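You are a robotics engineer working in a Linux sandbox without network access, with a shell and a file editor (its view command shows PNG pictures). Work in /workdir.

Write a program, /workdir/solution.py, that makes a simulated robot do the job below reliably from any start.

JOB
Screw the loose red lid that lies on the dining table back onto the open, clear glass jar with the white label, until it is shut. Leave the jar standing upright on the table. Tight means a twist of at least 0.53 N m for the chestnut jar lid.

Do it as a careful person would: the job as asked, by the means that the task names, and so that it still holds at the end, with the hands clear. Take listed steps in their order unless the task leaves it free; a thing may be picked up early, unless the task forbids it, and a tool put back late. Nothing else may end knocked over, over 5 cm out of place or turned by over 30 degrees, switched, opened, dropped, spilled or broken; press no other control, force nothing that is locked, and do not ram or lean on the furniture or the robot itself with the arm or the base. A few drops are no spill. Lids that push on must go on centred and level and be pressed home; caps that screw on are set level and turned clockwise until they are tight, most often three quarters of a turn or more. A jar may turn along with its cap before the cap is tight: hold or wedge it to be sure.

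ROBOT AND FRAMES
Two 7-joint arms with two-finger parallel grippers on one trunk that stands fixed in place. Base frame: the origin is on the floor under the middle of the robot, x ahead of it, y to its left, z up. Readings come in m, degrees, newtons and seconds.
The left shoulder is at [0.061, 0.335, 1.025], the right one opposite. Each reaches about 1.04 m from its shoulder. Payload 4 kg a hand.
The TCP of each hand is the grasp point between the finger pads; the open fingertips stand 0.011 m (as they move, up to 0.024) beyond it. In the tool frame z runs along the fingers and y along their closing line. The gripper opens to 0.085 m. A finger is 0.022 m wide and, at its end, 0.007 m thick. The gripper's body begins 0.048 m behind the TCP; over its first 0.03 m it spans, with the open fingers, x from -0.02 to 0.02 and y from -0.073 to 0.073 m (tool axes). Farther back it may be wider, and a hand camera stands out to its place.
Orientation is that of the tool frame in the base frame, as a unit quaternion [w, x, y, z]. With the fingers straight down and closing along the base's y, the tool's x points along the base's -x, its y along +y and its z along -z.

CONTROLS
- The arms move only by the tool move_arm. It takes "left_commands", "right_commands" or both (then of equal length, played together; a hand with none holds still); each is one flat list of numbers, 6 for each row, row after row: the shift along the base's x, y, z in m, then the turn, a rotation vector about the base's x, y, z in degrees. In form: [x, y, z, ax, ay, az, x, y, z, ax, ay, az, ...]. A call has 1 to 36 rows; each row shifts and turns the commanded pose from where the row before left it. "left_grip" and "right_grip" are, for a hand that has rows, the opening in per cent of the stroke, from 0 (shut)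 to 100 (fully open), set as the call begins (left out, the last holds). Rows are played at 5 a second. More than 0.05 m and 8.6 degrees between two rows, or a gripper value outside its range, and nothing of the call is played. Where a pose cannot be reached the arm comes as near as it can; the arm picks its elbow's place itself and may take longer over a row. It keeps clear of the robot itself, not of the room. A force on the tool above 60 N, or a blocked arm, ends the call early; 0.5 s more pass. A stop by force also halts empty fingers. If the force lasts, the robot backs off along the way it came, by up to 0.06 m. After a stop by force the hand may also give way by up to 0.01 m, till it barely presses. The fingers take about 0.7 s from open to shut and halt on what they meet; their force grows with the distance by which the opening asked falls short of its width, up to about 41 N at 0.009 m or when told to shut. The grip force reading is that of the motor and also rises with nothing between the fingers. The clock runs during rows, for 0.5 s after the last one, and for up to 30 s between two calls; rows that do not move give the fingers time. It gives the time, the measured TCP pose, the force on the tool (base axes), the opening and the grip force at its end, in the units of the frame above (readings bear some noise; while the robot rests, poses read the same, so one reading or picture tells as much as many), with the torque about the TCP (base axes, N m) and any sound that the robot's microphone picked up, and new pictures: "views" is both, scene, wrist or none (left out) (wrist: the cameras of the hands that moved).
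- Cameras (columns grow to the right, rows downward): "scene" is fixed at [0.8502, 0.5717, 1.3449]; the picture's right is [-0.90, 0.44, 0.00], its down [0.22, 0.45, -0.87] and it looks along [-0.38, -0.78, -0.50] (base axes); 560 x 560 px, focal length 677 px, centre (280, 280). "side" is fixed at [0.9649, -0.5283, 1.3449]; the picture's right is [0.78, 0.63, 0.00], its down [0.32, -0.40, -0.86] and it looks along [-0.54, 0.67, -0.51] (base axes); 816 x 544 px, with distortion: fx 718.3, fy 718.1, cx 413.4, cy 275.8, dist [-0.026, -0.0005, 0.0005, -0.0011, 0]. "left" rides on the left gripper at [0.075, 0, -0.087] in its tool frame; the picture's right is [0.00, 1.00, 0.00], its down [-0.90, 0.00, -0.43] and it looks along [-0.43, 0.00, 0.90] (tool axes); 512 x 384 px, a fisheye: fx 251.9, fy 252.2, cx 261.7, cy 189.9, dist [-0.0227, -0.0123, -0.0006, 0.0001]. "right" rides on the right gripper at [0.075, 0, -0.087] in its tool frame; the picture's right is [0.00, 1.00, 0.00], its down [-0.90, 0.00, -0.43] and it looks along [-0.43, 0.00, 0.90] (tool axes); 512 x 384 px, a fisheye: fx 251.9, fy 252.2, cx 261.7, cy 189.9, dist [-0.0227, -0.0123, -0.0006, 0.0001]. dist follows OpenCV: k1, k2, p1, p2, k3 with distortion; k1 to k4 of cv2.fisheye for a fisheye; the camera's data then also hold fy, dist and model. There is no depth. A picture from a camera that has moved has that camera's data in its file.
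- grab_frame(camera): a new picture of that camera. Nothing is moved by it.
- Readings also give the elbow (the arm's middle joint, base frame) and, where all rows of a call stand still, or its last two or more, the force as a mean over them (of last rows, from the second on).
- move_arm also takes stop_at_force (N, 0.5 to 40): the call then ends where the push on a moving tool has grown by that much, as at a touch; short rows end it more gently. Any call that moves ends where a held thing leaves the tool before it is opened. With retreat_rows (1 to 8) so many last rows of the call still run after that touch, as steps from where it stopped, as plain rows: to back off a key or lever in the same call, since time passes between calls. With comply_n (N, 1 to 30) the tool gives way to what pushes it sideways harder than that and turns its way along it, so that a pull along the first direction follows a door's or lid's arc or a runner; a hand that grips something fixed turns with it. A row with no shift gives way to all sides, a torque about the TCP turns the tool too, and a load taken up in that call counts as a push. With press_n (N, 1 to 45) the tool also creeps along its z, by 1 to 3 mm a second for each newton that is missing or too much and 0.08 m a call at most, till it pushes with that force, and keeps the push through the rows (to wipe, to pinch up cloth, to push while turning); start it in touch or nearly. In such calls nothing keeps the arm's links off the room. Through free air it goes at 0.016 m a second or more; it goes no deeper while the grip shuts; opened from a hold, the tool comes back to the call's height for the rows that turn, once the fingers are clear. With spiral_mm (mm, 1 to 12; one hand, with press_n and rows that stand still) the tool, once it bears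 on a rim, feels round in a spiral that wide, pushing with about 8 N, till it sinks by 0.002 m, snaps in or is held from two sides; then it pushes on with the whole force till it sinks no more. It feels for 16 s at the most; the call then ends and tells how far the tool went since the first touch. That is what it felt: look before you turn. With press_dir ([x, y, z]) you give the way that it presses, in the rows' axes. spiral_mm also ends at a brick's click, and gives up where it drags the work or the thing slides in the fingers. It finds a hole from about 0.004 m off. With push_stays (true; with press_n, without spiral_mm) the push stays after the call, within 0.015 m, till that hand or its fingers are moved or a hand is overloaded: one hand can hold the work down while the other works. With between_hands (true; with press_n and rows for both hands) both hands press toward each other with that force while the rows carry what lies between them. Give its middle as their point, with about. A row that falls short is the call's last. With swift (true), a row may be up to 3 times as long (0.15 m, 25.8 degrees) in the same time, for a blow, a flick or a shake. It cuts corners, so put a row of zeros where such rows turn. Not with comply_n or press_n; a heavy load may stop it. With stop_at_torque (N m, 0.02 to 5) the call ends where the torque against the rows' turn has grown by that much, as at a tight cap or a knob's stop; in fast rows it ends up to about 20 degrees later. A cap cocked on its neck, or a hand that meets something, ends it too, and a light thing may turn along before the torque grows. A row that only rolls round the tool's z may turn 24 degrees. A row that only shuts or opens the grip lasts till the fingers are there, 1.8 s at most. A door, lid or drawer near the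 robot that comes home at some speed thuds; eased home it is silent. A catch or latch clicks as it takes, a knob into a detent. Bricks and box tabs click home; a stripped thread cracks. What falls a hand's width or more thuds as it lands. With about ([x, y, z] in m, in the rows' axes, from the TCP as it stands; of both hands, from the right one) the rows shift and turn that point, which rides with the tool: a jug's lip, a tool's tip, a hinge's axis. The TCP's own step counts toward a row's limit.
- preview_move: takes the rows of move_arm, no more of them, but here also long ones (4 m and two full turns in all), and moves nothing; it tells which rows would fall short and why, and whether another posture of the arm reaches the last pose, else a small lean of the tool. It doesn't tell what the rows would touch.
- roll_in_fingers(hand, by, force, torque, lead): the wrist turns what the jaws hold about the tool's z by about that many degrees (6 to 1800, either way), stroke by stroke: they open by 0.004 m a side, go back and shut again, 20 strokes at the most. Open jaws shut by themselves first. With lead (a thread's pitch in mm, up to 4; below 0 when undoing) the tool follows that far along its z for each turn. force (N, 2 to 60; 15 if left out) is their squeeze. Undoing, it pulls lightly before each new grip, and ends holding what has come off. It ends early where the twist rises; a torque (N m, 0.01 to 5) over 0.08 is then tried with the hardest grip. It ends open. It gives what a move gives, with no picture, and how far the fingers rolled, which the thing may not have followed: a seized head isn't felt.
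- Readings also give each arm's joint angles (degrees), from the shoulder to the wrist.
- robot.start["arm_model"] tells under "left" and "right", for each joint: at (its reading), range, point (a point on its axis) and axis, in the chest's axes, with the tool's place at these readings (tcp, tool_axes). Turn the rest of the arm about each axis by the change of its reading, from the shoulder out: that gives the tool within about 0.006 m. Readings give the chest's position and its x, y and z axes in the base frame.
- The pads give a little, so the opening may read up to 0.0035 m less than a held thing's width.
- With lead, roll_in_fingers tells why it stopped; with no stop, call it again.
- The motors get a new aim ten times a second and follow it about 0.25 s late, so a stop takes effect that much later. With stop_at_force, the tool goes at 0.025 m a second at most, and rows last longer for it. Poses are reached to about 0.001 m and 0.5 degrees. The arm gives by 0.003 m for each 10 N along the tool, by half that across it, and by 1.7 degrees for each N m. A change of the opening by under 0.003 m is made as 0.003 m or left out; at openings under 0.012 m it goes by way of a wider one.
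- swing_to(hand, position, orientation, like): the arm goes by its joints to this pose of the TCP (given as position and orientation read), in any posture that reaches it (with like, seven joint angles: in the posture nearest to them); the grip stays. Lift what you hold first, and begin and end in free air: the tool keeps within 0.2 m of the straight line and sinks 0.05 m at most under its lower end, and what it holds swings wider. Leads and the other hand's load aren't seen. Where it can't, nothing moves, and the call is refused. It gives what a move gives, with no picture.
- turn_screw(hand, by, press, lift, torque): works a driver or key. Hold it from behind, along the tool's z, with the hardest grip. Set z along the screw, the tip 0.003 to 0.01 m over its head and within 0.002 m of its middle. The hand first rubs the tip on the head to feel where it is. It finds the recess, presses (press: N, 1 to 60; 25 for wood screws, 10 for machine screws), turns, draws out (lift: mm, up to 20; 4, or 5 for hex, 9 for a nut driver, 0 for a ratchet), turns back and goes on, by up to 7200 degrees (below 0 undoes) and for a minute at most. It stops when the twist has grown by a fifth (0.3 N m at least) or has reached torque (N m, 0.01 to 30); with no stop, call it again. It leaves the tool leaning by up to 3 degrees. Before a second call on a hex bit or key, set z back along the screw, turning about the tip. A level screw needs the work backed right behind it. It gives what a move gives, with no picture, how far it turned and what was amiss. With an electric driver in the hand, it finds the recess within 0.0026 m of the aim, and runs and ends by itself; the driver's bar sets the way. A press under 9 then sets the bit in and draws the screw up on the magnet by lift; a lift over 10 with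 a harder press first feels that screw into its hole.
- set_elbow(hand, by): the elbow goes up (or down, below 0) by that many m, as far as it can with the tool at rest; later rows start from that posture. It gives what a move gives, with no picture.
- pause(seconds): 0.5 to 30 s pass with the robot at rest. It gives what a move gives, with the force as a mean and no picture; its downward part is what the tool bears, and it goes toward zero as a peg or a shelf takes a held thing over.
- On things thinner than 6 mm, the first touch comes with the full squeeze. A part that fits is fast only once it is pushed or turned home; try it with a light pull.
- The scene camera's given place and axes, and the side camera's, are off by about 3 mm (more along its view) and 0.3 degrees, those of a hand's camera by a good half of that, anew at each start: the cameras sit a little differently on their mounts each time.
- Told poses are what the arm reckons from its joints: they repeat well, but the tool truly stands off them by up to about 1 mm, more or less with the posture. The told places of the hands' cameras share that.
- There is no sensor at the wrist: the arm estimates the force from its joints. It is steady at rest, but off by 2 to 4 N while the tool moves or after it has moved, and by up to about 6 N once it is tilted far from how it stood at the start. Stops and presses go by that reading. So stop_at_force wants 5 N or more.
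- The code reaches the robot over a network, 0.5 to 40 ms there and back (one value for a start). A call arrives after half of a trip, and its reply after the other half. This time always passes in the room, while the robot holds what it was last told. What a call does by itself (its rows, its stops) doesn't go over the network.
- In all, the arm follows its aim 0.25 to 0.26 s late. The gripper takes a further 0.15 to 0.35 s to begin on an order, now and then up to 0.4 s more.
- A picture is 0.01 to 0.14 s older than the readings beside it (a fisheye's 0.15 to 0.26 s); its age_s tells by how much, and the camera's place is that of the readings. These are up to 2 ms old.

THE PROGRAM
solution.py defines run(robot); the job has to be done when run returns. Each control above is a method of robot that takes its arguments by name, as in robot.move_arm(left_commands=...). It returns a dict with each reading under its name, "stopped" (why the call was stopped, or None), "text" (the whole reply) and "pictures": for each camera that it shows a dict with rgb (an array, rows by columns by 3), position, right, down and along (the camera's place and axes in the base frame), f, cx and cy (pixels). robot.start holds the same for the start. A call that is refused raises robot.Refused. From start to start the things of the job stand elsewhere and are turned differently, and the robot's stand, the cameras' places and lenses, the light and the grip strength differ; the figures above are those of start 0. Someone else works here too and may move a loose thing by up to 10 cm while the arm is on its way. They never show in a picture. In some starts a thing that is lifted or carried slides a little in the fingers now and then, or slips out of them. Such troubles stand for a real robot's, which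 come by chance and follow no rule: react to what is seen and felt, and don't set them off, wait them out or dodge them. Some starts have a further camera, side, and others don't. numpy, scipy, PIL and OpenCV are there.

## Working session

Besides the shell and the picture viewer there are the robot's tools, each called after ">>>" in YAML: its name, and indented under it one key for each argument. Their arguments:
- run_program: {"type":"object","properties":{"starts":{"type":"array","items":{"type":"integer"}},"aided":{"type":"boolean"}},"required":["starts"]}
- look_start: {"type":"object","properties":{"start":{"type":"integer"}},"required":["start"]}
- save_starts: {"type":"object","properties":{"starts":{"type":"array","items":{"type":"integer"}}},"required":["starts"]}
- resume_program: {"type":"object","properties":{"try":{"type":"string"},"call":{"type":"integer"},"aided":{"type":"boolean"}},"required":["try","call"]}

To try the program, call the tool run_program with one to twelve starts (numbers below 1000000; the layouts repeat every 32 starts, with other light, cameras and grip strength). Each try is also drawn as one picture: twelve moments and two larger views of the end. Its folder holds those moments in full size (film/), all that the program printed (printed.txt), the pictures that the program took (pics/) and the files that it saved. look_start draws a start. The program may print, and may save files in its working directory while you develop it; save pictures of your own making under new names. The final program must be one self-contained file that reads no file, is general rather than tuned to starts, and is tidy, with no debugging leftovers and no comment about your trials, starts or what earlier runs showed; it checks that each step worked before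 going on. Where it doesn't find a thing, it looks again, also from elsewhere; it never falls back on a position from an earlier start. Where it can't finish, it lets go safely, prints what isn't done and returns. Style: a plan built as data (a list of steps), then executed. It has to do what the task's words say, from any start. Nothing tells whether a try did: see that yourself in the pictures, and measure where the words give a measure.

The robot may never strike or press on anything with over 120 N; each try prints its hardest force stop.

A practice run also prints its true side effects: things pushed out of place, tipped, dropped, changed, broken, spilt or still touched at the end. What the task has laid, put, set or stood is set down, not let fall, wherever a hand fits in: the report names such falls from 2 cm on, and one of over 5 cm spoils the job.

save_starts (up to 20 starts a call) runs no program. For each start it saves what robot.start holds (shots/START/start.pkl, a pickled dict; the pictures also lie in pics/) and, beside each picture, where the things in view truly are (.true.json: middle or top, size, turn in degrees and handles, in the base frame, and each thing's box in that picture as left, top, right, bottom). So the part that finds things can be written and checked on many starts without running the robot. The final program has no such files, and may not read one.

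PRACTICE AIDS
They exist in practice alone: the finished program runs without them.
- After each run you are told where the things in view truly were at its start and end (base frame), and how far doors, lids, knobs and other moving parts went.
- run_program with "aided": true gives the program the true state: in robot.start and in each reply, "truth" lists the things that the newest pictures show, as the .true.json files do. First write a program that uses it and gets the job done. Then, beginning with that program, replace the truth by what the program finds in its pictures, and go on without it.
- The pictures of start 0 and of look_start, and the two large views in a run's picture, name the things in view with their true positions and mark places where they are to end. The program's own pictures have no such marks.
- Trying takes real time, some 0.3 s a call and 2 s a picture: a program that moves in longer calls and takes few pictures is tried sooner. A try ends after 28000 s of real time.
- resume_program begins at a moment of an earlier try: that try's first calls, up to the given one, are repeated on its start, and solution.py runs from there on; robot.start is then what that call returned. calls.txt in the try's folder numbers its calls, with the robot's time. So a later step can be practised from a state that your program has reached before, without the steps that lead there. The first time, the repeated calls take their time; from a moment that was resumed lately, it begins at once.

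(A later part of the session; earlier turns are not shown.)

View /workdir/runs/043_start7007/film.png

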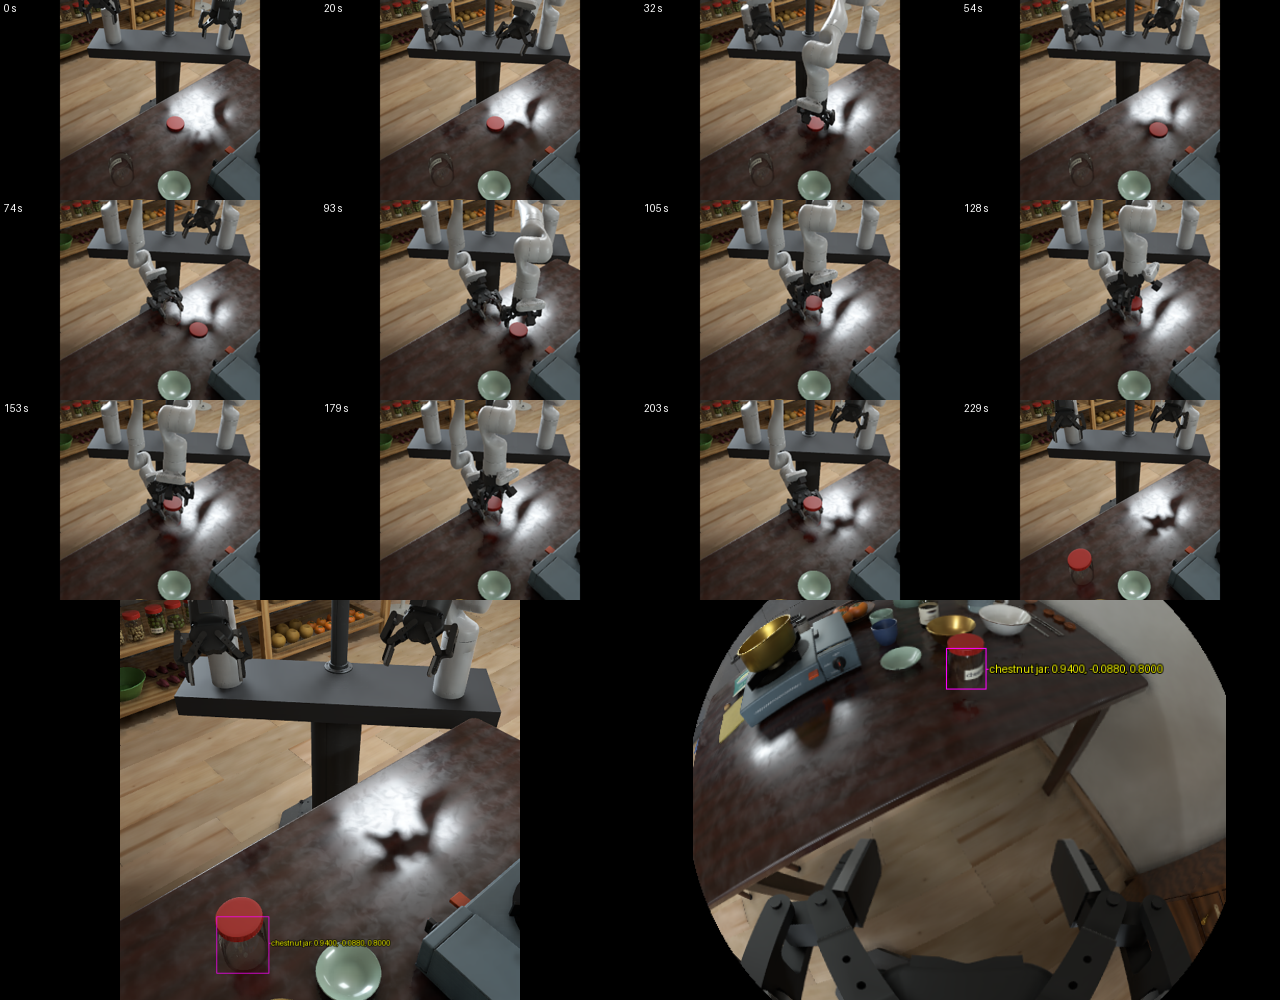

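View /workdir/runs/043_start7011/film.png

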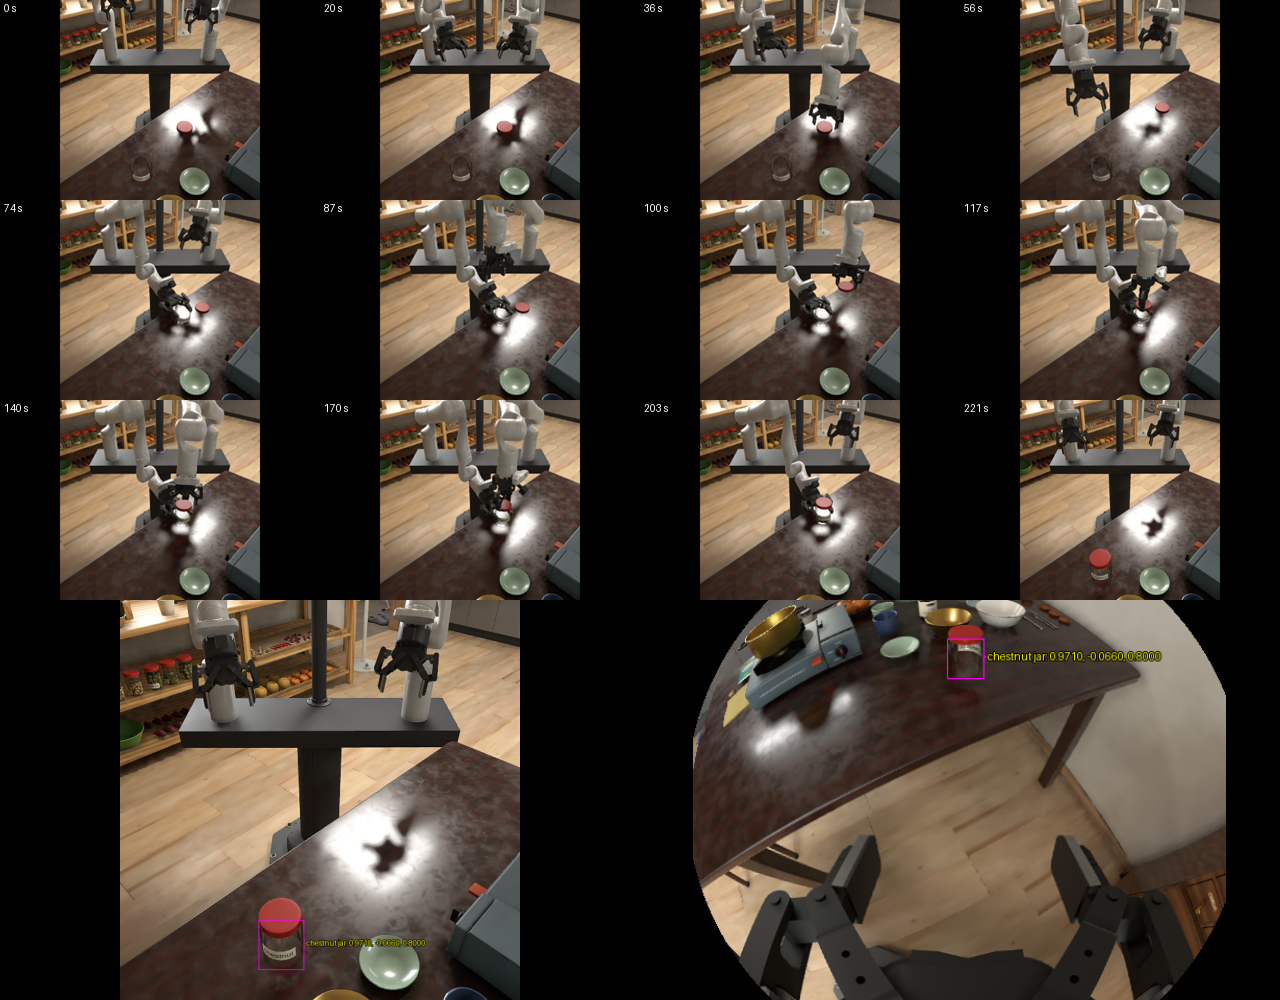

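View /workdir/runs/043_start7006/film.png

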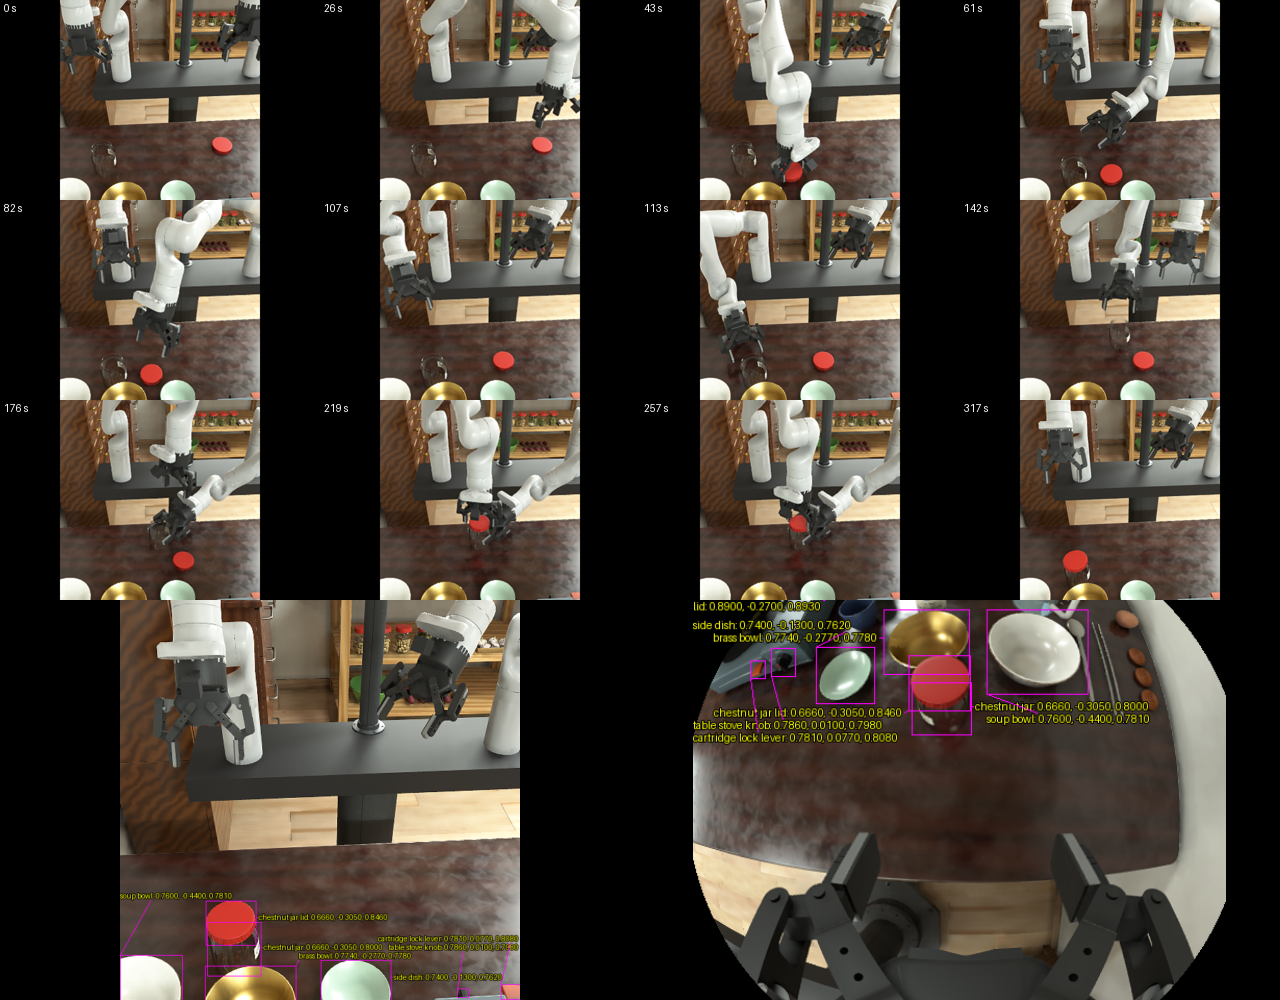

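>>> run_program:
  starts: [7013,7014,7015,7016,7017,7018,7019,7020,7021,7022]

```text
start 7013: the program ran to its end; ended at 224 s after 146 calls; force stops 0; side effects: none; picture: runs/044_start7013/film.png
truly, at the start (base frame, m): chestnut jar middle [0.849, -0.191, 0.8], turned -15.0 degrees
truly, at the end (base frame, m): chestnut jar middle [0.85, -0.19, 0.8], turned -14.0 degrees; chestnut jar lid middle [0.85, -0.19, 0.846], turned 22.0 degrees
truly, parts that move: cartridge lock lever slides from 0 (shut) to 24 (open) mm: 0 at the start, 0 to 0 on the way, 0 at the end; table stove knob turns from 0 (shut) to 140 (open) degrees: 0 at the start, 0 to 0 on the way, 0 at the end; cartridge cover turns from 0 (shut) to 110 (open) degrees: -0 at the start, -0 to -0 on the way, -0 at the end
Done: the lid took a twist of 1.19 N m, and the jar stands in its place.

start 7014: the program ran to its end; ended at 228 s after 160 calls; force stops 0; side effects: none; picture: runs/044_start7014/film.png
truly, at the start (base frame, m): chestnut jar middle [0.842, -0.111, 0.8], turned -99.0 degrees
truly, at the end (base frame, m): chestnut jar middle [0.85, -0.107, 0.8], turned -98.0 degrees; chestnut jar lid middle [0.85, -0.107, 0.846], turned 43.0 degrees
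truly, parts that move: cartridge lock lever slides from 0 (shut) to 24 (open) mm: 0 at the start, 0 to 0 on the way, 0 at the end; table stove knob turns from 0 (shut) to 140 (open) degrees: 0 at the start, 0 to 0 on the way, 0 at the end; cartridge cover turns from 0 (shut) to 110 (open) degrees: -0 at the start, -0 to -0 on the way, -0 at the end
Done: the lid took a twist of 1.19 N m, and the jar stands in its place.

start 7015: the program ran to its end; ended at 240 s after 165 calls; force stops 0; side effects: none; picture: runs/044_start7015/film.png
truly, at the start (base frame, m): chestnut jar middle [0.684, -0.053, 0.8], turned 157.0 degrees; chestnut jar lid middle [0.742, 0.036, 0.757], turned -45.0 degrees
truly, at the end (base frame, m): chestnut jar middle [0.765, -0.002, 0.8], turned 167.0 degrees; chestnut jar lid middle [0.765, -0.002, 0.846], turned 49.0 degrees
truly, parts that move: cartridge lock lever slides from 0 (shut) to 24 (open) mm: 0 at the start, 0 to 0 on the way, 0 at the end; table stove knob turns from 0 (shut) to 140 (open) degrees: 0 at the start, 0 to 0 on the way, 0 at the end; cartridge cover turns from 0 (shut) to 110 (open) degrees: -0 at the start, -0 to -0 on the way, -0 at the end
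Setback - take the jar: the jar is no longer where it stood
Done: the lid took a twist of 1.04 N m, and the jar stands in its place.

start 7016: the program ran to its end; ended at 262 s after 185 calls; force stops 0; side effects: none; picture: runs/044_start7016/film.png
truly, at the start (base frame, m): chestnut jar middle [0.899, -0.135, 0.8], turned -170.0 degrees; chestnut jar lid middle [0.672, 0.036, 0.757], turned -45.0 degrees
truly, at the end (base frame, m): chestnut jar middle [0.899, -0.134, 0.8], turned -175.0 degrees; chestnut jar lid middle [0.899, -0.134, 0.846], turned 36.0 degrees; cartridge lock lever middle [0.816, 0.218, 0.808], slid to 0.0 (shut 0.0, open 0.024)
truly, parts that move: cartridge lock lever slides from 0 (shut) to 24 (open) mm: 0 at the start, 0 to 0 on the way, 0 at the end; table stove knob turns from 0 (shut) to 140 (open) degrees: 0 at the start, 0 to 0 on the way, 0 at the end; cartridge cover turns from 0 (shut) to 110 (open) degrees: -0 at the start, -0 to -0 on the way, -0 at the end
Setback - put the lid aside: the left hand was stopped: stopped in row 8 (left hand): the held thing left the tool; the commanded pose is now the measured one
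Done: the lid took a twist of 1.08 N m, and the jar stands in its place.

start 7017: the program ran to its end; ended at 248 s after 169 calls; force stops 0; side effects: none; picture: runs/044_start7017/film.png
truly, at the start (base frame, m): chestnut jar middle [0.962, -0.25, 0.8], turned 67.0 degrees; chestnut jar lid middle [0.707, 0.071, 0.757], turned -45.0 degrees
truly, at the end (base frame, m): chestnut jar middle [1.029, -0.179, 0.8], turned 72.0 degrees
truly, parts that move: cartridge lock lever slides from 0 (shut) to 24 (open) mm: 0 at the start, 0 to 0 on the way, 0 at the end; table stove knob turns from 0 (shut) to 140 (open) degrees: 0 at the start, 0 to 0 on the way, 0 at the end; cartridge cover turns from 0 (shut) to 110 (open) degrees: -0 at the start, -0 to -0 on the way, -0 at the end
Setback - take the jar: the jar is no longer where it stood
Done: the lid took a twist of 1.02 N m, and the jar stands in its place.

start 7018: the program ran to its end; ended at 238 s after 166 calls; force stops 0; side effects: none; picture: runs/044_start7018/film.png
truly, at the start (base frame, m): chestnut jar middle [0.904, -0.048, 0.8], turned 146.0 degrees; chestnut jar lid middle [0.672, 0.106, 0.757], turned -45.0 degrees; cartridge lock lever middle [0.816, 0.289, 0.808], slid to 0.0 (shut 0.0, open 0.024); table stove knob middle [0.866, 0.245, 0.798], turned to 0.0 degrees (shut 0.0, open 140.0)
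truly, at the end (base frame, m): chestnut jar middle [0.911, -0.108, 0.8], turned 145.0 degrees; chestnut jar lid middle [0.911, -0.108, 0.846], turned -8.0 degrees; cartridge lock lever middle [0.816, 0.289, 0.808], slid to 0.0 (shut 0.0, open 0.024)
truly, parts that move: cartridge lock lever slides from 0 (shut) to 24 (open) mm: 0 at the start, 0 to 0 on the way, 0 at the end; table stove knob turns from 0 (shut) to 140 (open) degrees: 0 at the start, 0 to 0 on the way, 0 at the end; cartridge cover turns from 0 (shut) to 110 (open) degrees: -0 at the start, -0 to -0 on the way, -0 at the end
Setback - take the jar: the jar is no longer where it stood
Done: the lid took a twist of 1.01 N m, and the jar stands in its place.

start 7019: the program ran to its end; ended at 191 s after 126 calls; force stops 0; side effects: none; picture: runs/044_start7019/film.png
truly, at the start (base frame, m): chestnut jar middle [0.492, -0.528, 0.8], turned 141.0 degrees; chestnut jar lid middle [0.5, -0.4, 0.757], turned -90.0 degrees
truly, at the end (base frame, m): chestnut jar middle [0.491, -0.528, 0.8], turned 138.0 degrees; chestnut jar lid middle [0.491, -0.528, 0.846], turned -72.0 degrees; side dish middle [0.69, -0.58, 0.762], turned -90.0 degrees; table stove knob middle [0.736, -0.44, 0.798], turned to 0.0 degrees (shut 0.0, open 140.0); cartridge lock lever middle [0.731, -0.373, 0.808], slid to 0.0 (shut 0.0, open 0.024); brass bowl middle [0.72, -0.73, 0.778], turned -90.0 degrees
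truly, parts that move: cartridge lock lever slides from 0 (shut) to 24 (open) mm: 0 at the start, 0 to 0 on the way, 0 at the end; table stove knob turns from 0 (shut) to 140 (open) degrees: 0 at the start, 0 to 0 on the way, 0 at the end; cartridge cover turns from 0 (shut) to 110 (open) degrees: -0 at the start, -0 to -0 on the way, -0 at the end
Done: the lid took a twist of 1.06 N m, and the jar stands in its place.

start 7020: the program ran to its end; ended at 241 s after 169 calls; force stops 0; side effects: none; picture: runs/044_start7020/film.png
truly, at the start (base frame, m): chestnut jar middle [0.917, -0.13, 0.8], turned 166.0 degrees; chestnut jar lid middle [0.707, 0.071, 0.757], turned -45.0 degrees
truly, at the end (base frame, m): chestnut jar middle [0.902, -0.207, 0.8], turned 166.0 degrees; chestnut jar lid middle [0.902, -0.207, 0.846], turned 28.0 degrees
truly, parts that move: cartridge lock lever slides from 0 (shut) to 24 (open) mm: 0 at the start, 0 to 0 on the way, 0 at the end; table stove knob turns from 0 (shut) to 140 (open) degrees: 0 at the start, 0 to 0 on the way, 0 at the end; cartridge cover turns from 0 (shut) to 110 (open) degrees: -0 at the start, -0 to -0 on the way, -0 at the end
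Setback - take the jar: the jar is no longer where it stood
Done: the lid took a twist of 1.04 N m, and the jar stands in its place.

start 7021: the program ran to its end; ended at 257 s after 170 calls; force stops 0; side effects: none; picture: runs/044_start7021/film.png
truly, at the start (base frame, m): chestnut jar middle [0.884, -0.258, 0.8], turned 62.0 degrees
truly, at the end (base frame, m): chestnut jar middle [0.883, -0.257, 0.8], turned 66.0 degrees; chestnut jar lid middle [0.883, -0.257, 0.846], turned 14.0 degrees
truly, parts that move: cartridge lock lever slides from 0 (shut) to 24 (open) mm: 0 at the start, 0 to 0 on the way, 0 at the end; table stove knob turns from 0 (shut) to 140 (open) degrees: 0 at the start, 0 to 0 on the way, 0 at the end; cartridge cover turns from 0 (shut) to 110 (open) degrees: -0 at the start, -0 to -0 on the way, -0 at the end
Setback - put the lid aside: the left hand was stopped: stopped in row 8 (left hand): the held thing left the tool; the commanded pose is now the measured one
Done: the lid took a twist of 1.41 N m, and the jar stands in its place.

start 7022: the program ran to its end; ended at 213 s after 142 calls; force stops 0; side effects: none; picture: runs/044_start7022/film.png
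truly, at the start (base frame, m): chestnut jar middle [0.738, -0.05, 0.8], turned 158.0 degrees; chestnut jar lid middle [0.672, 0.106, 0.757], turned -45.0 degrees; cartridge lock lever middle [0.816, 0.289, 0.808], slid to 0.0 (shut 0.0, open 0.024); table stove knob middle [0.866, 0.245, 0.798], turned to 0.0 degrees (shut 0.0, open 140.0)
truly, at the end (base frame, m): chestnut jar middle [0.739, -0.049, 0.8], turned 166.0 degrees; chestnut jar lid middle [0.739, -0.049, 0.846], turned -2.0 degrees; cartridge lock lever middle [0.816, 0.289, 0.808], slid to 0.0 (shut 0.0, open 0.024)
truly, parts that move: cartridge lock lever slides from 0 (shut) to 24 (open) mm: 0 at the start, 0 to 0 on the way, 0 at the end; table stove knob turns from 0 (shut) to 140 (open) degrees: 0 at the start, 0 to 0 on the way, 0 at the end; cartridge cover turns from 0 (shut) to 110 (open) degrees: -0 at the start, -0 to -0 on the way, -0 at the end
Done: the lid took a twist of 1.03 N m, and the jar stands in its place.
```

```bash
cd /workdir; ls runs/043_start7006; sed -n 88,112p runs/043_start7006/calls.txt | cut -c1-260
```

```text
calls.txt
film
film.png
pics
printed.txt
solution.py
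88 113.2 s move_arm
89 113.2 s grab_frame
90 113.2 s grab_frame
91 113.3 s grab_frame
92 113.3 s grab_frame
93 115.7 s move_arm
94 117.5 s move_arm
95 118.6 s move_arm
96 120.2 s swing_to
97 121.3 s move_arm
98 125.4 s move_arm
99 126.9 s move_arm
100 128.0 s move_arm
101 129.7 s move_arm
102 129.7 s grab_frame
103 132.1 s move_arm
104 133.8 s move_arm
105 135.9 s move_arm
106 136.6 s move_arm
107 137.3 s move_arm
108 138.0 s move_arm
109 139.2 s move_arm
110 140.3 s move_arm
111 142.4 s move_arm
112 148.8 s swing_to
```

```bash
cd /workdir && for d in 014_start62 018_start5 019_start17 023_start7 025_start2 031_start11 039_start11; do echo == $d; grep -B2 -m1 "STOP.*held thing left" runs/$d/log.txt | cut -c1-250; done; grep -n "def carry" -A32 src/i_job.py
```

```text
== 014_start62
!! seat_lid the lid would not go onto the neck
> let_go
  #263 t412.7 move_   d[ 70.5  94.2 -15.2  -0.2  -0.1 108.6] n16 r p[ 0.5993 -0.2652  0.9512] hd-19.6 pt90.1 rl0.1 F[ 0.8  0.6 -0.6] T[ 0.03  0.02 -0.08] w0.0181 STOP stopped in row 5 (right hand): the held thing left the tool; the commanded pose is 
== 018_start5
> carry left lid [0.0217 0.0895 0.0011]
  #16 t33.3 move_   d[ 0.  0. 12.  0.  0.  0.] n3 l p[0.709  0.0703 0.7799] hd-22.1 pt89.9 rl-0.2 F[-0.5 -0.8 -0.3] T[ 0.12 -0.06 -0.03] w0.0695   jar [0.849, -0.191, 0.8] y-15 t0 | jar lid [0.708, 0.071, 0.769] y-45 t0
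  #17 t36.2 move_   d[21.2 90.   0.3 -0.  -0.1 -0. ] n8 l p[0.7319 0.1599 0.7876] hd-22.3 pt89.8 rl-0.0 F[-0.4  0.6 -0.2] T[-0.04 -0.02 -0.01] w0.0000 STOP stopped in row 8 (left hand): the held thing left the tool; the commanded pose is now the meas
== 019_start17
> carry left lid [-0.0127  0.1238  0.0031]
  #22 t40.3 move_   d[ 0.  0. 12.  0.  0.  0.] n3 l p[0.7395 0.0378 0.7819] hd-23.4 pt80.0 rl0.0 F[0.9 0.1 0. ] T[ 0.2   0.24 -0.03] w0.0697   jar [0.832, -0.112, 0.8] y92 t0 | jar lid [0.743, 0.037, 0.769] y-46 t0
  #23 t42.3 move_   d[-12.3 123.7   0.6   0.    0.    0. ] n10 l p[0.7286 0.1548 0.7846] hd-23.4 pt79.6 rl0.3 F[-0.8 -1.6  1.4] T[ 0.35 -0.26 -0.02] w0.0588 STOP stopped in row 8 (left hand): the held thing left the tool; the commanded pose is now th
== 023_start7
> carry left lid [-0.0149  0.1247  0.    ]
  #22 t43.1 move_   d[ 0.  0. 12.  0.  0.  0.] n3 l p[0.743  0.0407 0.784 ] hd-68.3 pt70.0 rl-0.3 F[-0.3  0.1 -1.6] T[-0.12 -0.13 -0.12] w0.0692   jar [0.684, -0.053, 0.8] y157 t0 | jar lid [0.745, 0.037, 0.768] y-44 t0
  #23 t46.2 move_   d[-14.4 124.4   0.6  -0.    0.    0.1] n10 l p[0.7298 0.1649 0.7903] hd-68.3 pt69.9 rl-0.1 F[-1.2  0.4 -0.6] T[-0.1  -0.24 -0.06] w0.0000 STOP stopped in row 10 (left hand): the held thing left the tool; the commanded pose is now 
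== 025_start2
> lay_lid_down right [0.55   0.145  0.7655]
> set_down right
  #161 t247.8 move_   d[   0.1    0.  -148.9   -0.1   -0.4   -0.2] n7 r p[0.5506 0.1452 0.8259] hd44.0 pt90.1 rl-0.0 F[ 1.2 -0.4 -1.3] T[ 0.1   0.14 -0.06] w0.0041 STOP stopped in row 4 (right hand): the held thing left the tool; the commanded pose i
== 031_start11
> hand_lid_over right left [ 0.64   -0.005   0.7567] -30.4522742317696
  #141 t190.7 move_   d[  0.   0. 200.   0.   0.   0.] n9 r p[ 0.5645 -0.6193  0.9696] hd-44.4 pt90.1 rl0.0 F[-0.6  1.7 -0.4] T[-0.02  0.06  0.1 ] w0.0705   jar [0.491, -0.529, 0.8] y141 t0 | jar lid [0.564, -0.618, 0.957] y-133 t180
  #142 t195.3 move_   d[ 125.5  519.3   40.2   42.3 -100.6  100.4] n21 r p[ 0.6818 -0.1344  1.0072] hd83.6 pt2.8 rl-6.4 F[ 2.2  3.4 -1.5] T[0.17 0.05 0.45] w0.0000 STOP stopped in row 18 (right hand): the held thing left the tool; the commanded pose 
== 039_start11
  #191 t283.4 grab_ {'camera': 'right'}    jar [0.491, -0.53, 0.8] y140 t0 | jar lid [0.639, -0.004, 0.881] y-18 t0
= check_held_lid (array([-0.0005, -0.0008,  0.012 ]), 0.0) jar [ 0.4907 -0.5296  0.7499] -40 lid [ 0.6412 -0.0029  0.7577] axis 
  #192 t290.3 move_   d[-117.6 -413.9    0.7   -0.     0.2  -57.7] n36 r p[ 0.537  -0.3656  0.8939] hd-20.1 pt90.1 rl-0.5 F[-1.2  0.4 -1. ] T[-0.01  0.04 -0.03] w0.0404 STOP stopped in row 32 (right hand): the held thing left the tool; the commanded 
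181:    def carry(self, hand, thing, by, turn=0.0):
182-        """Carries what a hand holds just over the table, sets it down and lets go."""
183-        position, axes = self.rig.pose(hand)
184-        lifted = position + CARRY_HEIGHT * UP
185-        for goal in ((lifted, axes), (lifted + at_height(by, 0.0), turn_by(turn * UP) @ axes)):
186-            self.rig.move(hand, *goal, within=0.012, speed=0.08)
187-            if not self.holds(hand):
188-                raise Setback(f"the {thing} slipped out of the fingers")
189-        self.lower(hand, position[2])
190-        self.open_hand(hand)
191-
192-    def stand_by(self, hand):
193-        """Lifts an open hand clear and has it watch the jar."""
194-        rise = self.table + 0.17 - self.rig.pose(hand)[0][2]
195-        if rise > 0:
196-            self.rig.shift(hand, rise * UP, speed=0.12)
197-        self.watch(hand, self.jar.foot, farthest=0.48)
198-
199-    def set_down(self, hand):
200-        """Takes what a hand holds back down to the height from which it was taken."""
201-        if hand in self.taken_at and self.holds(hand):
202-            position, axes = self.taken_at[hand]
203-            if self.rig.pose(hand)[0][2] > position[2] + 0.03:
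204-                self.travel(hand, position + CARRY_HEIGHT * UP, axes)
205-            self.lower(hand, position[2])
206-
207-    def let_go(self):
208-        """Sets down whatever is held, opens both hands and takes them clear, the upper one first."""
209-        if self.table is not None:
210-            for hand in sorted(HANDS, key=lambda h: self.rig.pose(h)[1][2, 2]):
211-                for action in (self.set_down, self.open_hand, self.stand_by):
212-                    with suppress(Setback):
213-                        action(hand)
```

>>> run_program:
  starts: [7023,7024,7025,7026,7027,7028,7029,7030,7031,7032]

```text
start 7023: the program ran to its end; ended at 226 s after 151 calls; force stops 0; side effects: none; picture: runs/045_start7023/film.png
truly, at the start (base frame, m): chestnut jar middle [0.818, -0.078, 0.8], turned -2.0 degrees; chestnut jar lid middle [0.742, 0.106, 0.757], turned -45.0 degrees
truly, at the end (base frame, m): chestnut jar middle [0.82, -0.076, 0.8], turned -3.0 degrees; chestnut jar lid middle [0.82, -0.076, 0.846], turned 31.0 degrees
truly, parts that move: cartridge lock lever slides from 0 (shut) to 24 (open) mm: 0 at the start, 0 to 0 on the way, 0 at the end; table stove knob turns from 0 (shut) to 140 (open) degrees: 0 at the start, 0 to 0 on the way, 0 at the end; cartridge cover turns from 0 (shut) to 110 (open) degrees: -0 at the start, -0 to -0 on the way, -0 at the end
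Done: the lid took a twist of 1.25 N m, and the jar stands in its place.

start 7024: the program ran to its end; ended at 258 s after 186 calls; force stops 0; side effects: none; picture: runs/045_start7024/film.png
truly, at the start (base frame, m): chestnut jar middle [0.827, 0.036, 0.8], turned -115.0 degrees; chestnut jar lid middle [0.742, 0.106, 0.757], turned -45.0 degrees
truly, at the end (base frame, m): chestnut jar middle [0.805, 0.097, 0.8], turned -112.0 degrees; chestnut jar lid middle [0.805, 0.097, 0.846], turned 125.0 degrees
truly, parts that move: cartridge lock lever slides from 0 (shut) to 24 (open) mm: 0 at the start, 0 to 0 on the way, 0 at the end; table stove knob turns from 0 (shut) to 140 (open) degrees: 0 at the start, 0 to 0 on the way, 0 at the end; cartridge cover turns from 0 (shut) to 110 (open) degrees: -0 at the start, -0 to -0 on the way, -0 at the end
Setback - take the jar: the jar is no longer where it stood
Done: the lid took a twist of 1.03 N m, and the jar stands in its place.

start 7025: the program ran to its end; ended at 231 s after 153 calls; force stops 0; side effects: none; picture: runs/045_start7025/film.png
truly, at the start (base frame, m): chestnut jar middle [0.832, -0.112, 0.8], turned 92.0 degrees
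truly, at the end (base frame, m): chestnut jar middle [0.831, -0.116, 0.8], turned 87.0 degrees; chestnut jar lid middle [0.831, -0.116, 0.846], turned 51.0 degrees
truly, parts that move: cartridge lock lever slides from 0 (shut) to 24 (open) mm: 0 at the start, 0 to 0 on the way, 0 at the end; table stove knob turns from 0 (shut) to 140 (open) degrees: 0 at the start, 0 to 0 on the way, 0 at the end; cartridge cover turns from 0 (shut) to 110 (open) degrees: -0 at the start, -0 to -0 on the way, -0 at the end
Done: the lid took a twist of 1.12 N m, and the jar stands in its place.

start 7026: the program ran to its end; ended at 215 s after 146 calls; force stops 0; side effects: none; picture: runs/045_start7026/film.png
truly, at the start (base frame, m): chestnut jar middle [0.784, -0.15, 0.8], turned 90.0 degrees; chestnut jar lid middle [0.672, 0.036, 0.757], turned -45.0 degrees; cartridge lock lever middle [0.816, 0.218, 0.808], slid to 0.0 (shut 0.0, open 0.024); noodle pot middle [0.851, 0.394, 0.902], turned -45.0 degrees; table stove knob middle [0.867, 0.174, 0.798], turned to 0.0 degrees (shut 0.0, open 140.0)
truly, at the end (base frame, m): chestnut jar middle [0.778, -0.151, 0.8], turned 80.0 degrees; chestnut jar lid middle [0.778, -0.151, 0.846], turned 20.0 degrees; cartridge lock lever middle [0.816, 0.218, 0.808], slid to 0.0 (shut 0.0, open 0.024)
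truly, parts that move: cartridge lock lever slides from 0 (shut) to 24 (open) mm: 0 at the start, 0 to 0 on the way, 0 at the end; table stove knob turns from 0 (shut) to 140 (open) degrees: 0 at the start, 0 to 0 on the way, 0 at the end; cartridge cover turns from 0 (shut) to 110 (open) degrees: -0 at the start, -0 to -0 on the way, -0 at the end
Done: the lid took a twist of 1.01 N m, and the jar stands in its place.

start 7027: the program ran to its end; ended at 248 s after 165 calls; force stops 0; side effects: none; picture: runs/045_start7027/film.png
truly, at the start (base frame, m): chestnut jar middle [0.933, -0.094, 0.8], turned 143.0 degrees; chestnut jar lid middle [0.742, 0.106, 0.757], turned -45.0 degrees
truly, at the end (base frame, m): chestnut jar middle [0.937, -0.093, 0.8], turned 144.0 degrees
truly, parts that move: cartridge lock lever slides from 0 (shut) to 24 (open) mm: 0 at the start, 0 to 0 on the way, 0 at the end; table stove knob turns from 0 (shut) to 140 (open) degrees: 0 at the start, 0 to 0 on the way, 0 at the end; cartridge cover turns from 0 (shut) to 110 (open) degrees: -0 at the start, -0 to -0 on the way, -0 at the end
Done: the lid took a twist of 1.09 N m, and the jar stands in its place.

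start 7028: the program ran to its end; ended at 237 s after 160 calls; force stops 0; side effects: none; picture: runs/045_start7028/film.png
truly, at the start (base frame, m): chestnut jar middle [0.897, -0.07, 0.8], turned 148.0 degrees; chestnut jar lid middle [0.636, 0.212, 0.757], turned -45.0 degrees
truly, at the end (base frame, m): chestnut jar middle [0.901, -0.156, 0.8], turned 152.0 degrees; chestnut jar lid middle [0.901, -0.156, 0.846], turned 73.0 degrees; cartridge lock lever middle [0.781, 0.395, 0.808], slid to 0.0 (shut 0.0, open 0.024)
truly, parts that move: cartridge lock lever slides from 0 (shut) to 24 (open) mm: 0 at the start, 0 to 0 on the way, 0 at the end; table stove knob turns from 0 (shut) to 140 (open) degrees: 0 at the start, 0 to 0 on the way, 0 at the end; cartridge cover turns from 0 (shut) to 110 (open) degrees: -0 at the start, -0 to -0 on the way, -0 at the end
Setback - take the jar: the jar is no longer where it stood
Done: the lid took a twist of 1.17 N m, and the jar stands in its place.

start 7029: the program ran to its end; ended at 246 s after 174 calls; force stops 0; side effects: none; picture: runs/045_start7029/film.png
truly, at the start (base frame, m): chestnut jar middle [0.89, -0.159, 0.8], turned -150.0 degrees
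truly, at the end (base frame, m): chestnut jar middle [0.834, -0.117, 0.8], turned -151.0 degrees; chestnut jar lid middle [0.834, -0.117, 0.846], turned 28.0 degrees
truly, parts that move: cartridge lock lever slides from 0 (shut) to 24 (open) mm: 0 at the start, 0 to 0 on the way, 0 at the end; table stove knob turns from 0 (shut) to 140 (open) degrees: 0 at the start, 0 to 0 on the way, 0 at the end; cartridge cover turns from 0 (shut) to 110 (open) degrees: -0 at the start, -0 to -0 on the way, -0 at the end
Setback - take the jar: the jar is no longer where it stood
Done: the lid took a twist of 1.53 N m, and the jar stands in its place.

start 7030: the program ran to its end; ended at 216 s after 147 calls; force stops 0; side effects: none; picture: runs/045_start7030/film.png
truly, at the start (base frame, m): chestnut jar middle [0.828, 0.038, 0.8], turned -1.0 degrees
truly, at the end (base frame, m): chestnut jar middle [0.829, 0.035, 0.8], turned 0.0 degrees; chestnut jar lid middle [0.829, 0.035, 0.846], turned 45.0 degrees
truly, parts that move: cartridge lock lever slides from 0 (shut) to 24 (open) mm: 0 at the start, 0 to 0 on the way, 0 at the end; table stove knob turns from 0 (shut) to 140 (open) degrees: 0 at the start, 0 to 0 on the way, 0 at the end; cartridge cover turns from 0 (shut) to 110 (open) degrees: -0 at the start, -0 to -0 on the way, -0 at the end
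Done: the lid took a twist of 1.03 N m, and the jar stands in its place.

start 7031: the program ran to its end; ended at 212 s after 137 calls; force stops 0; side effects: none; picture: runs/045_start7031/film.png
truly, at the start (base frame, m): chestnut jar middle [0.885, -0.174, 0.8], turned 26.0 degrees
truly, at the end (base frame, m): chestnut jar middle [0.885, -0.174, 0.8], turned 23.0 degrees; chestnut jar lid middle [0.885, -0.174, 0.846], turned 29.0 degrees
truly, parts that move: cartridge lock lever slides from 0 (shut) to 24 (open) mm: 0 at the start, 0 to 0 on the way, 0 at the end; table stove knob turns from 0 (shut) to 140 (open) degrees: 0 at the start, 0 to 0 on the way, 0 at the end; cartridge cover turns from 0 (shut) to 110 (open) degrees: -0 at the start, -0 to -0 on the way, -0 at the end
Done: the lid took a twist of 1.03 N m, and the jar stands in its place.

start 7032: the program ran to its end; ended at 227 s after 161 calls; force stops 0; side effects: none; picture: runs/045_start7032/film.png
truly, at the start (base frame, m): chestnut jar middle [0.856, -0.294, 0.8], turned -120.0 degrees; chestnut jar lid middle [0.672, 0.035, 0.757], turned -45.0 degrees
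truly, at the end (base frame, m): chestnut jar middle [0.861, -0.291, 0.8], turned -117.0 degrees; chestnut jar lid middle [0.861, -0.291, 0.846], turned 38.0 degrees; cartridge lock lever middle [0.816, 0.218, 0.808], slid to 0.0 (shut 0.0, open 0.024)
truly, parts that move: cartridge lock lever slides from 0 (shut) to 24 (open) mm: 0 at the start, 0 to 0 on the way, 0 at the end; table stove knob turns from 0 (shut) to 140 (open) degrees: 0 at the start, 0 to 0 on the way, 0 at the end; cartridge cover turns from 0 (shut) to 110 (open) degrees: -0 at the start, -0 to -0 on the way, -0 at the end
Done: the lid took a twist of 1.03 N m, and the jar stands in its place.
```

```bash
cd /workdir; cmp solution.py runs/045_start7032/solution.py && cmp solution.py runs/043_start7001/solution.py && echo same; cat runs/04[345]_*/printed.txt | cut -c1-60 | sed -E 's/[0-9]\.[0-9]+/X/' | sort | uniq -c; cat runs/04[345]_*/printed.txt | grep -o "twist of [0-9.]*" | sort | sed -n '1p;$p'; python3 - <<'EOF'
from PIL import Image
ims=[Image.open(f'/workdir/runs/{d}/film.png').convert('RGB').crop((0,600,1280,1000)) for d in ('044_start7017','045_start7027')]
o=Image.new('RGB',(1280,800))
for i,m in enumerate(ims): o.paste(m,(0,400*i))
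o.save('/workdir/view/end_7017_7027.png')
EOF
```

```text
same
     32 Done: the lid took a twist of X N m, and the jar stands i
      1 Setback - find the jar's mouth: the left hand fell short of 
      1 Setback - hold the jar: the jar is no longer where it stood
      2 Setback - put the lid aside: the left hand was stopped: stop
     10 Setback - take the jar: the jar is no longer where it stood
twist of 1.01
twist of 1.53
```

View /workdir/runs/044_start7016/film.png

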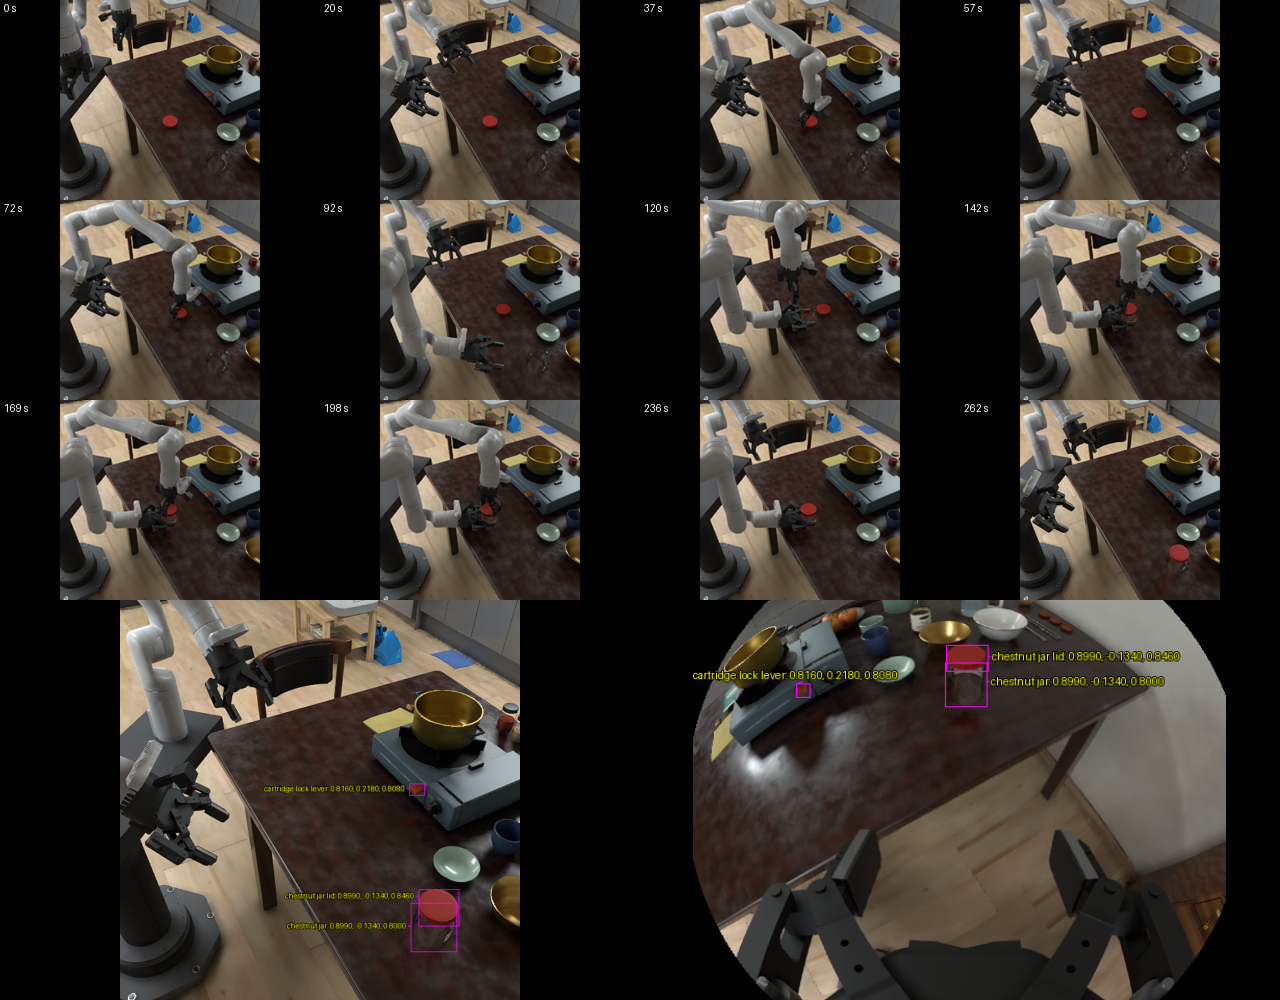

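View /workdir/view/end_7017_7027.png

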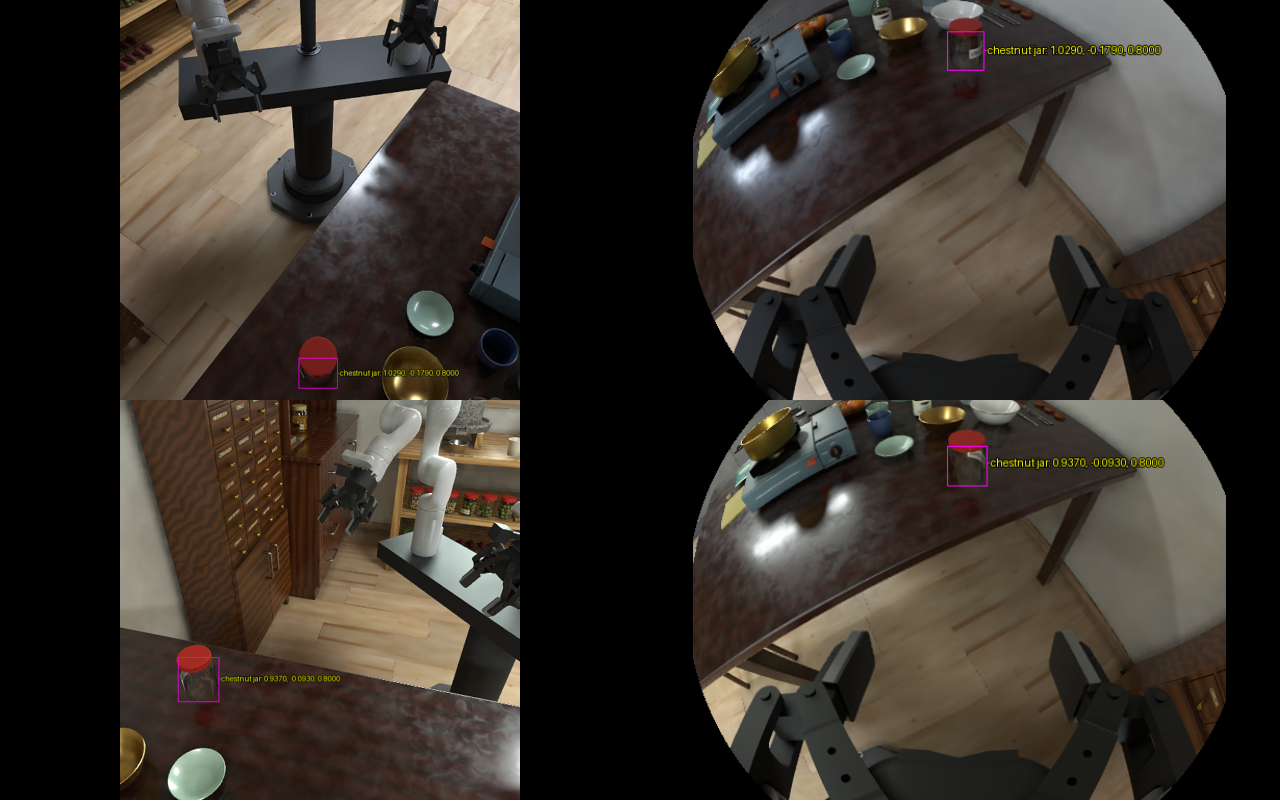

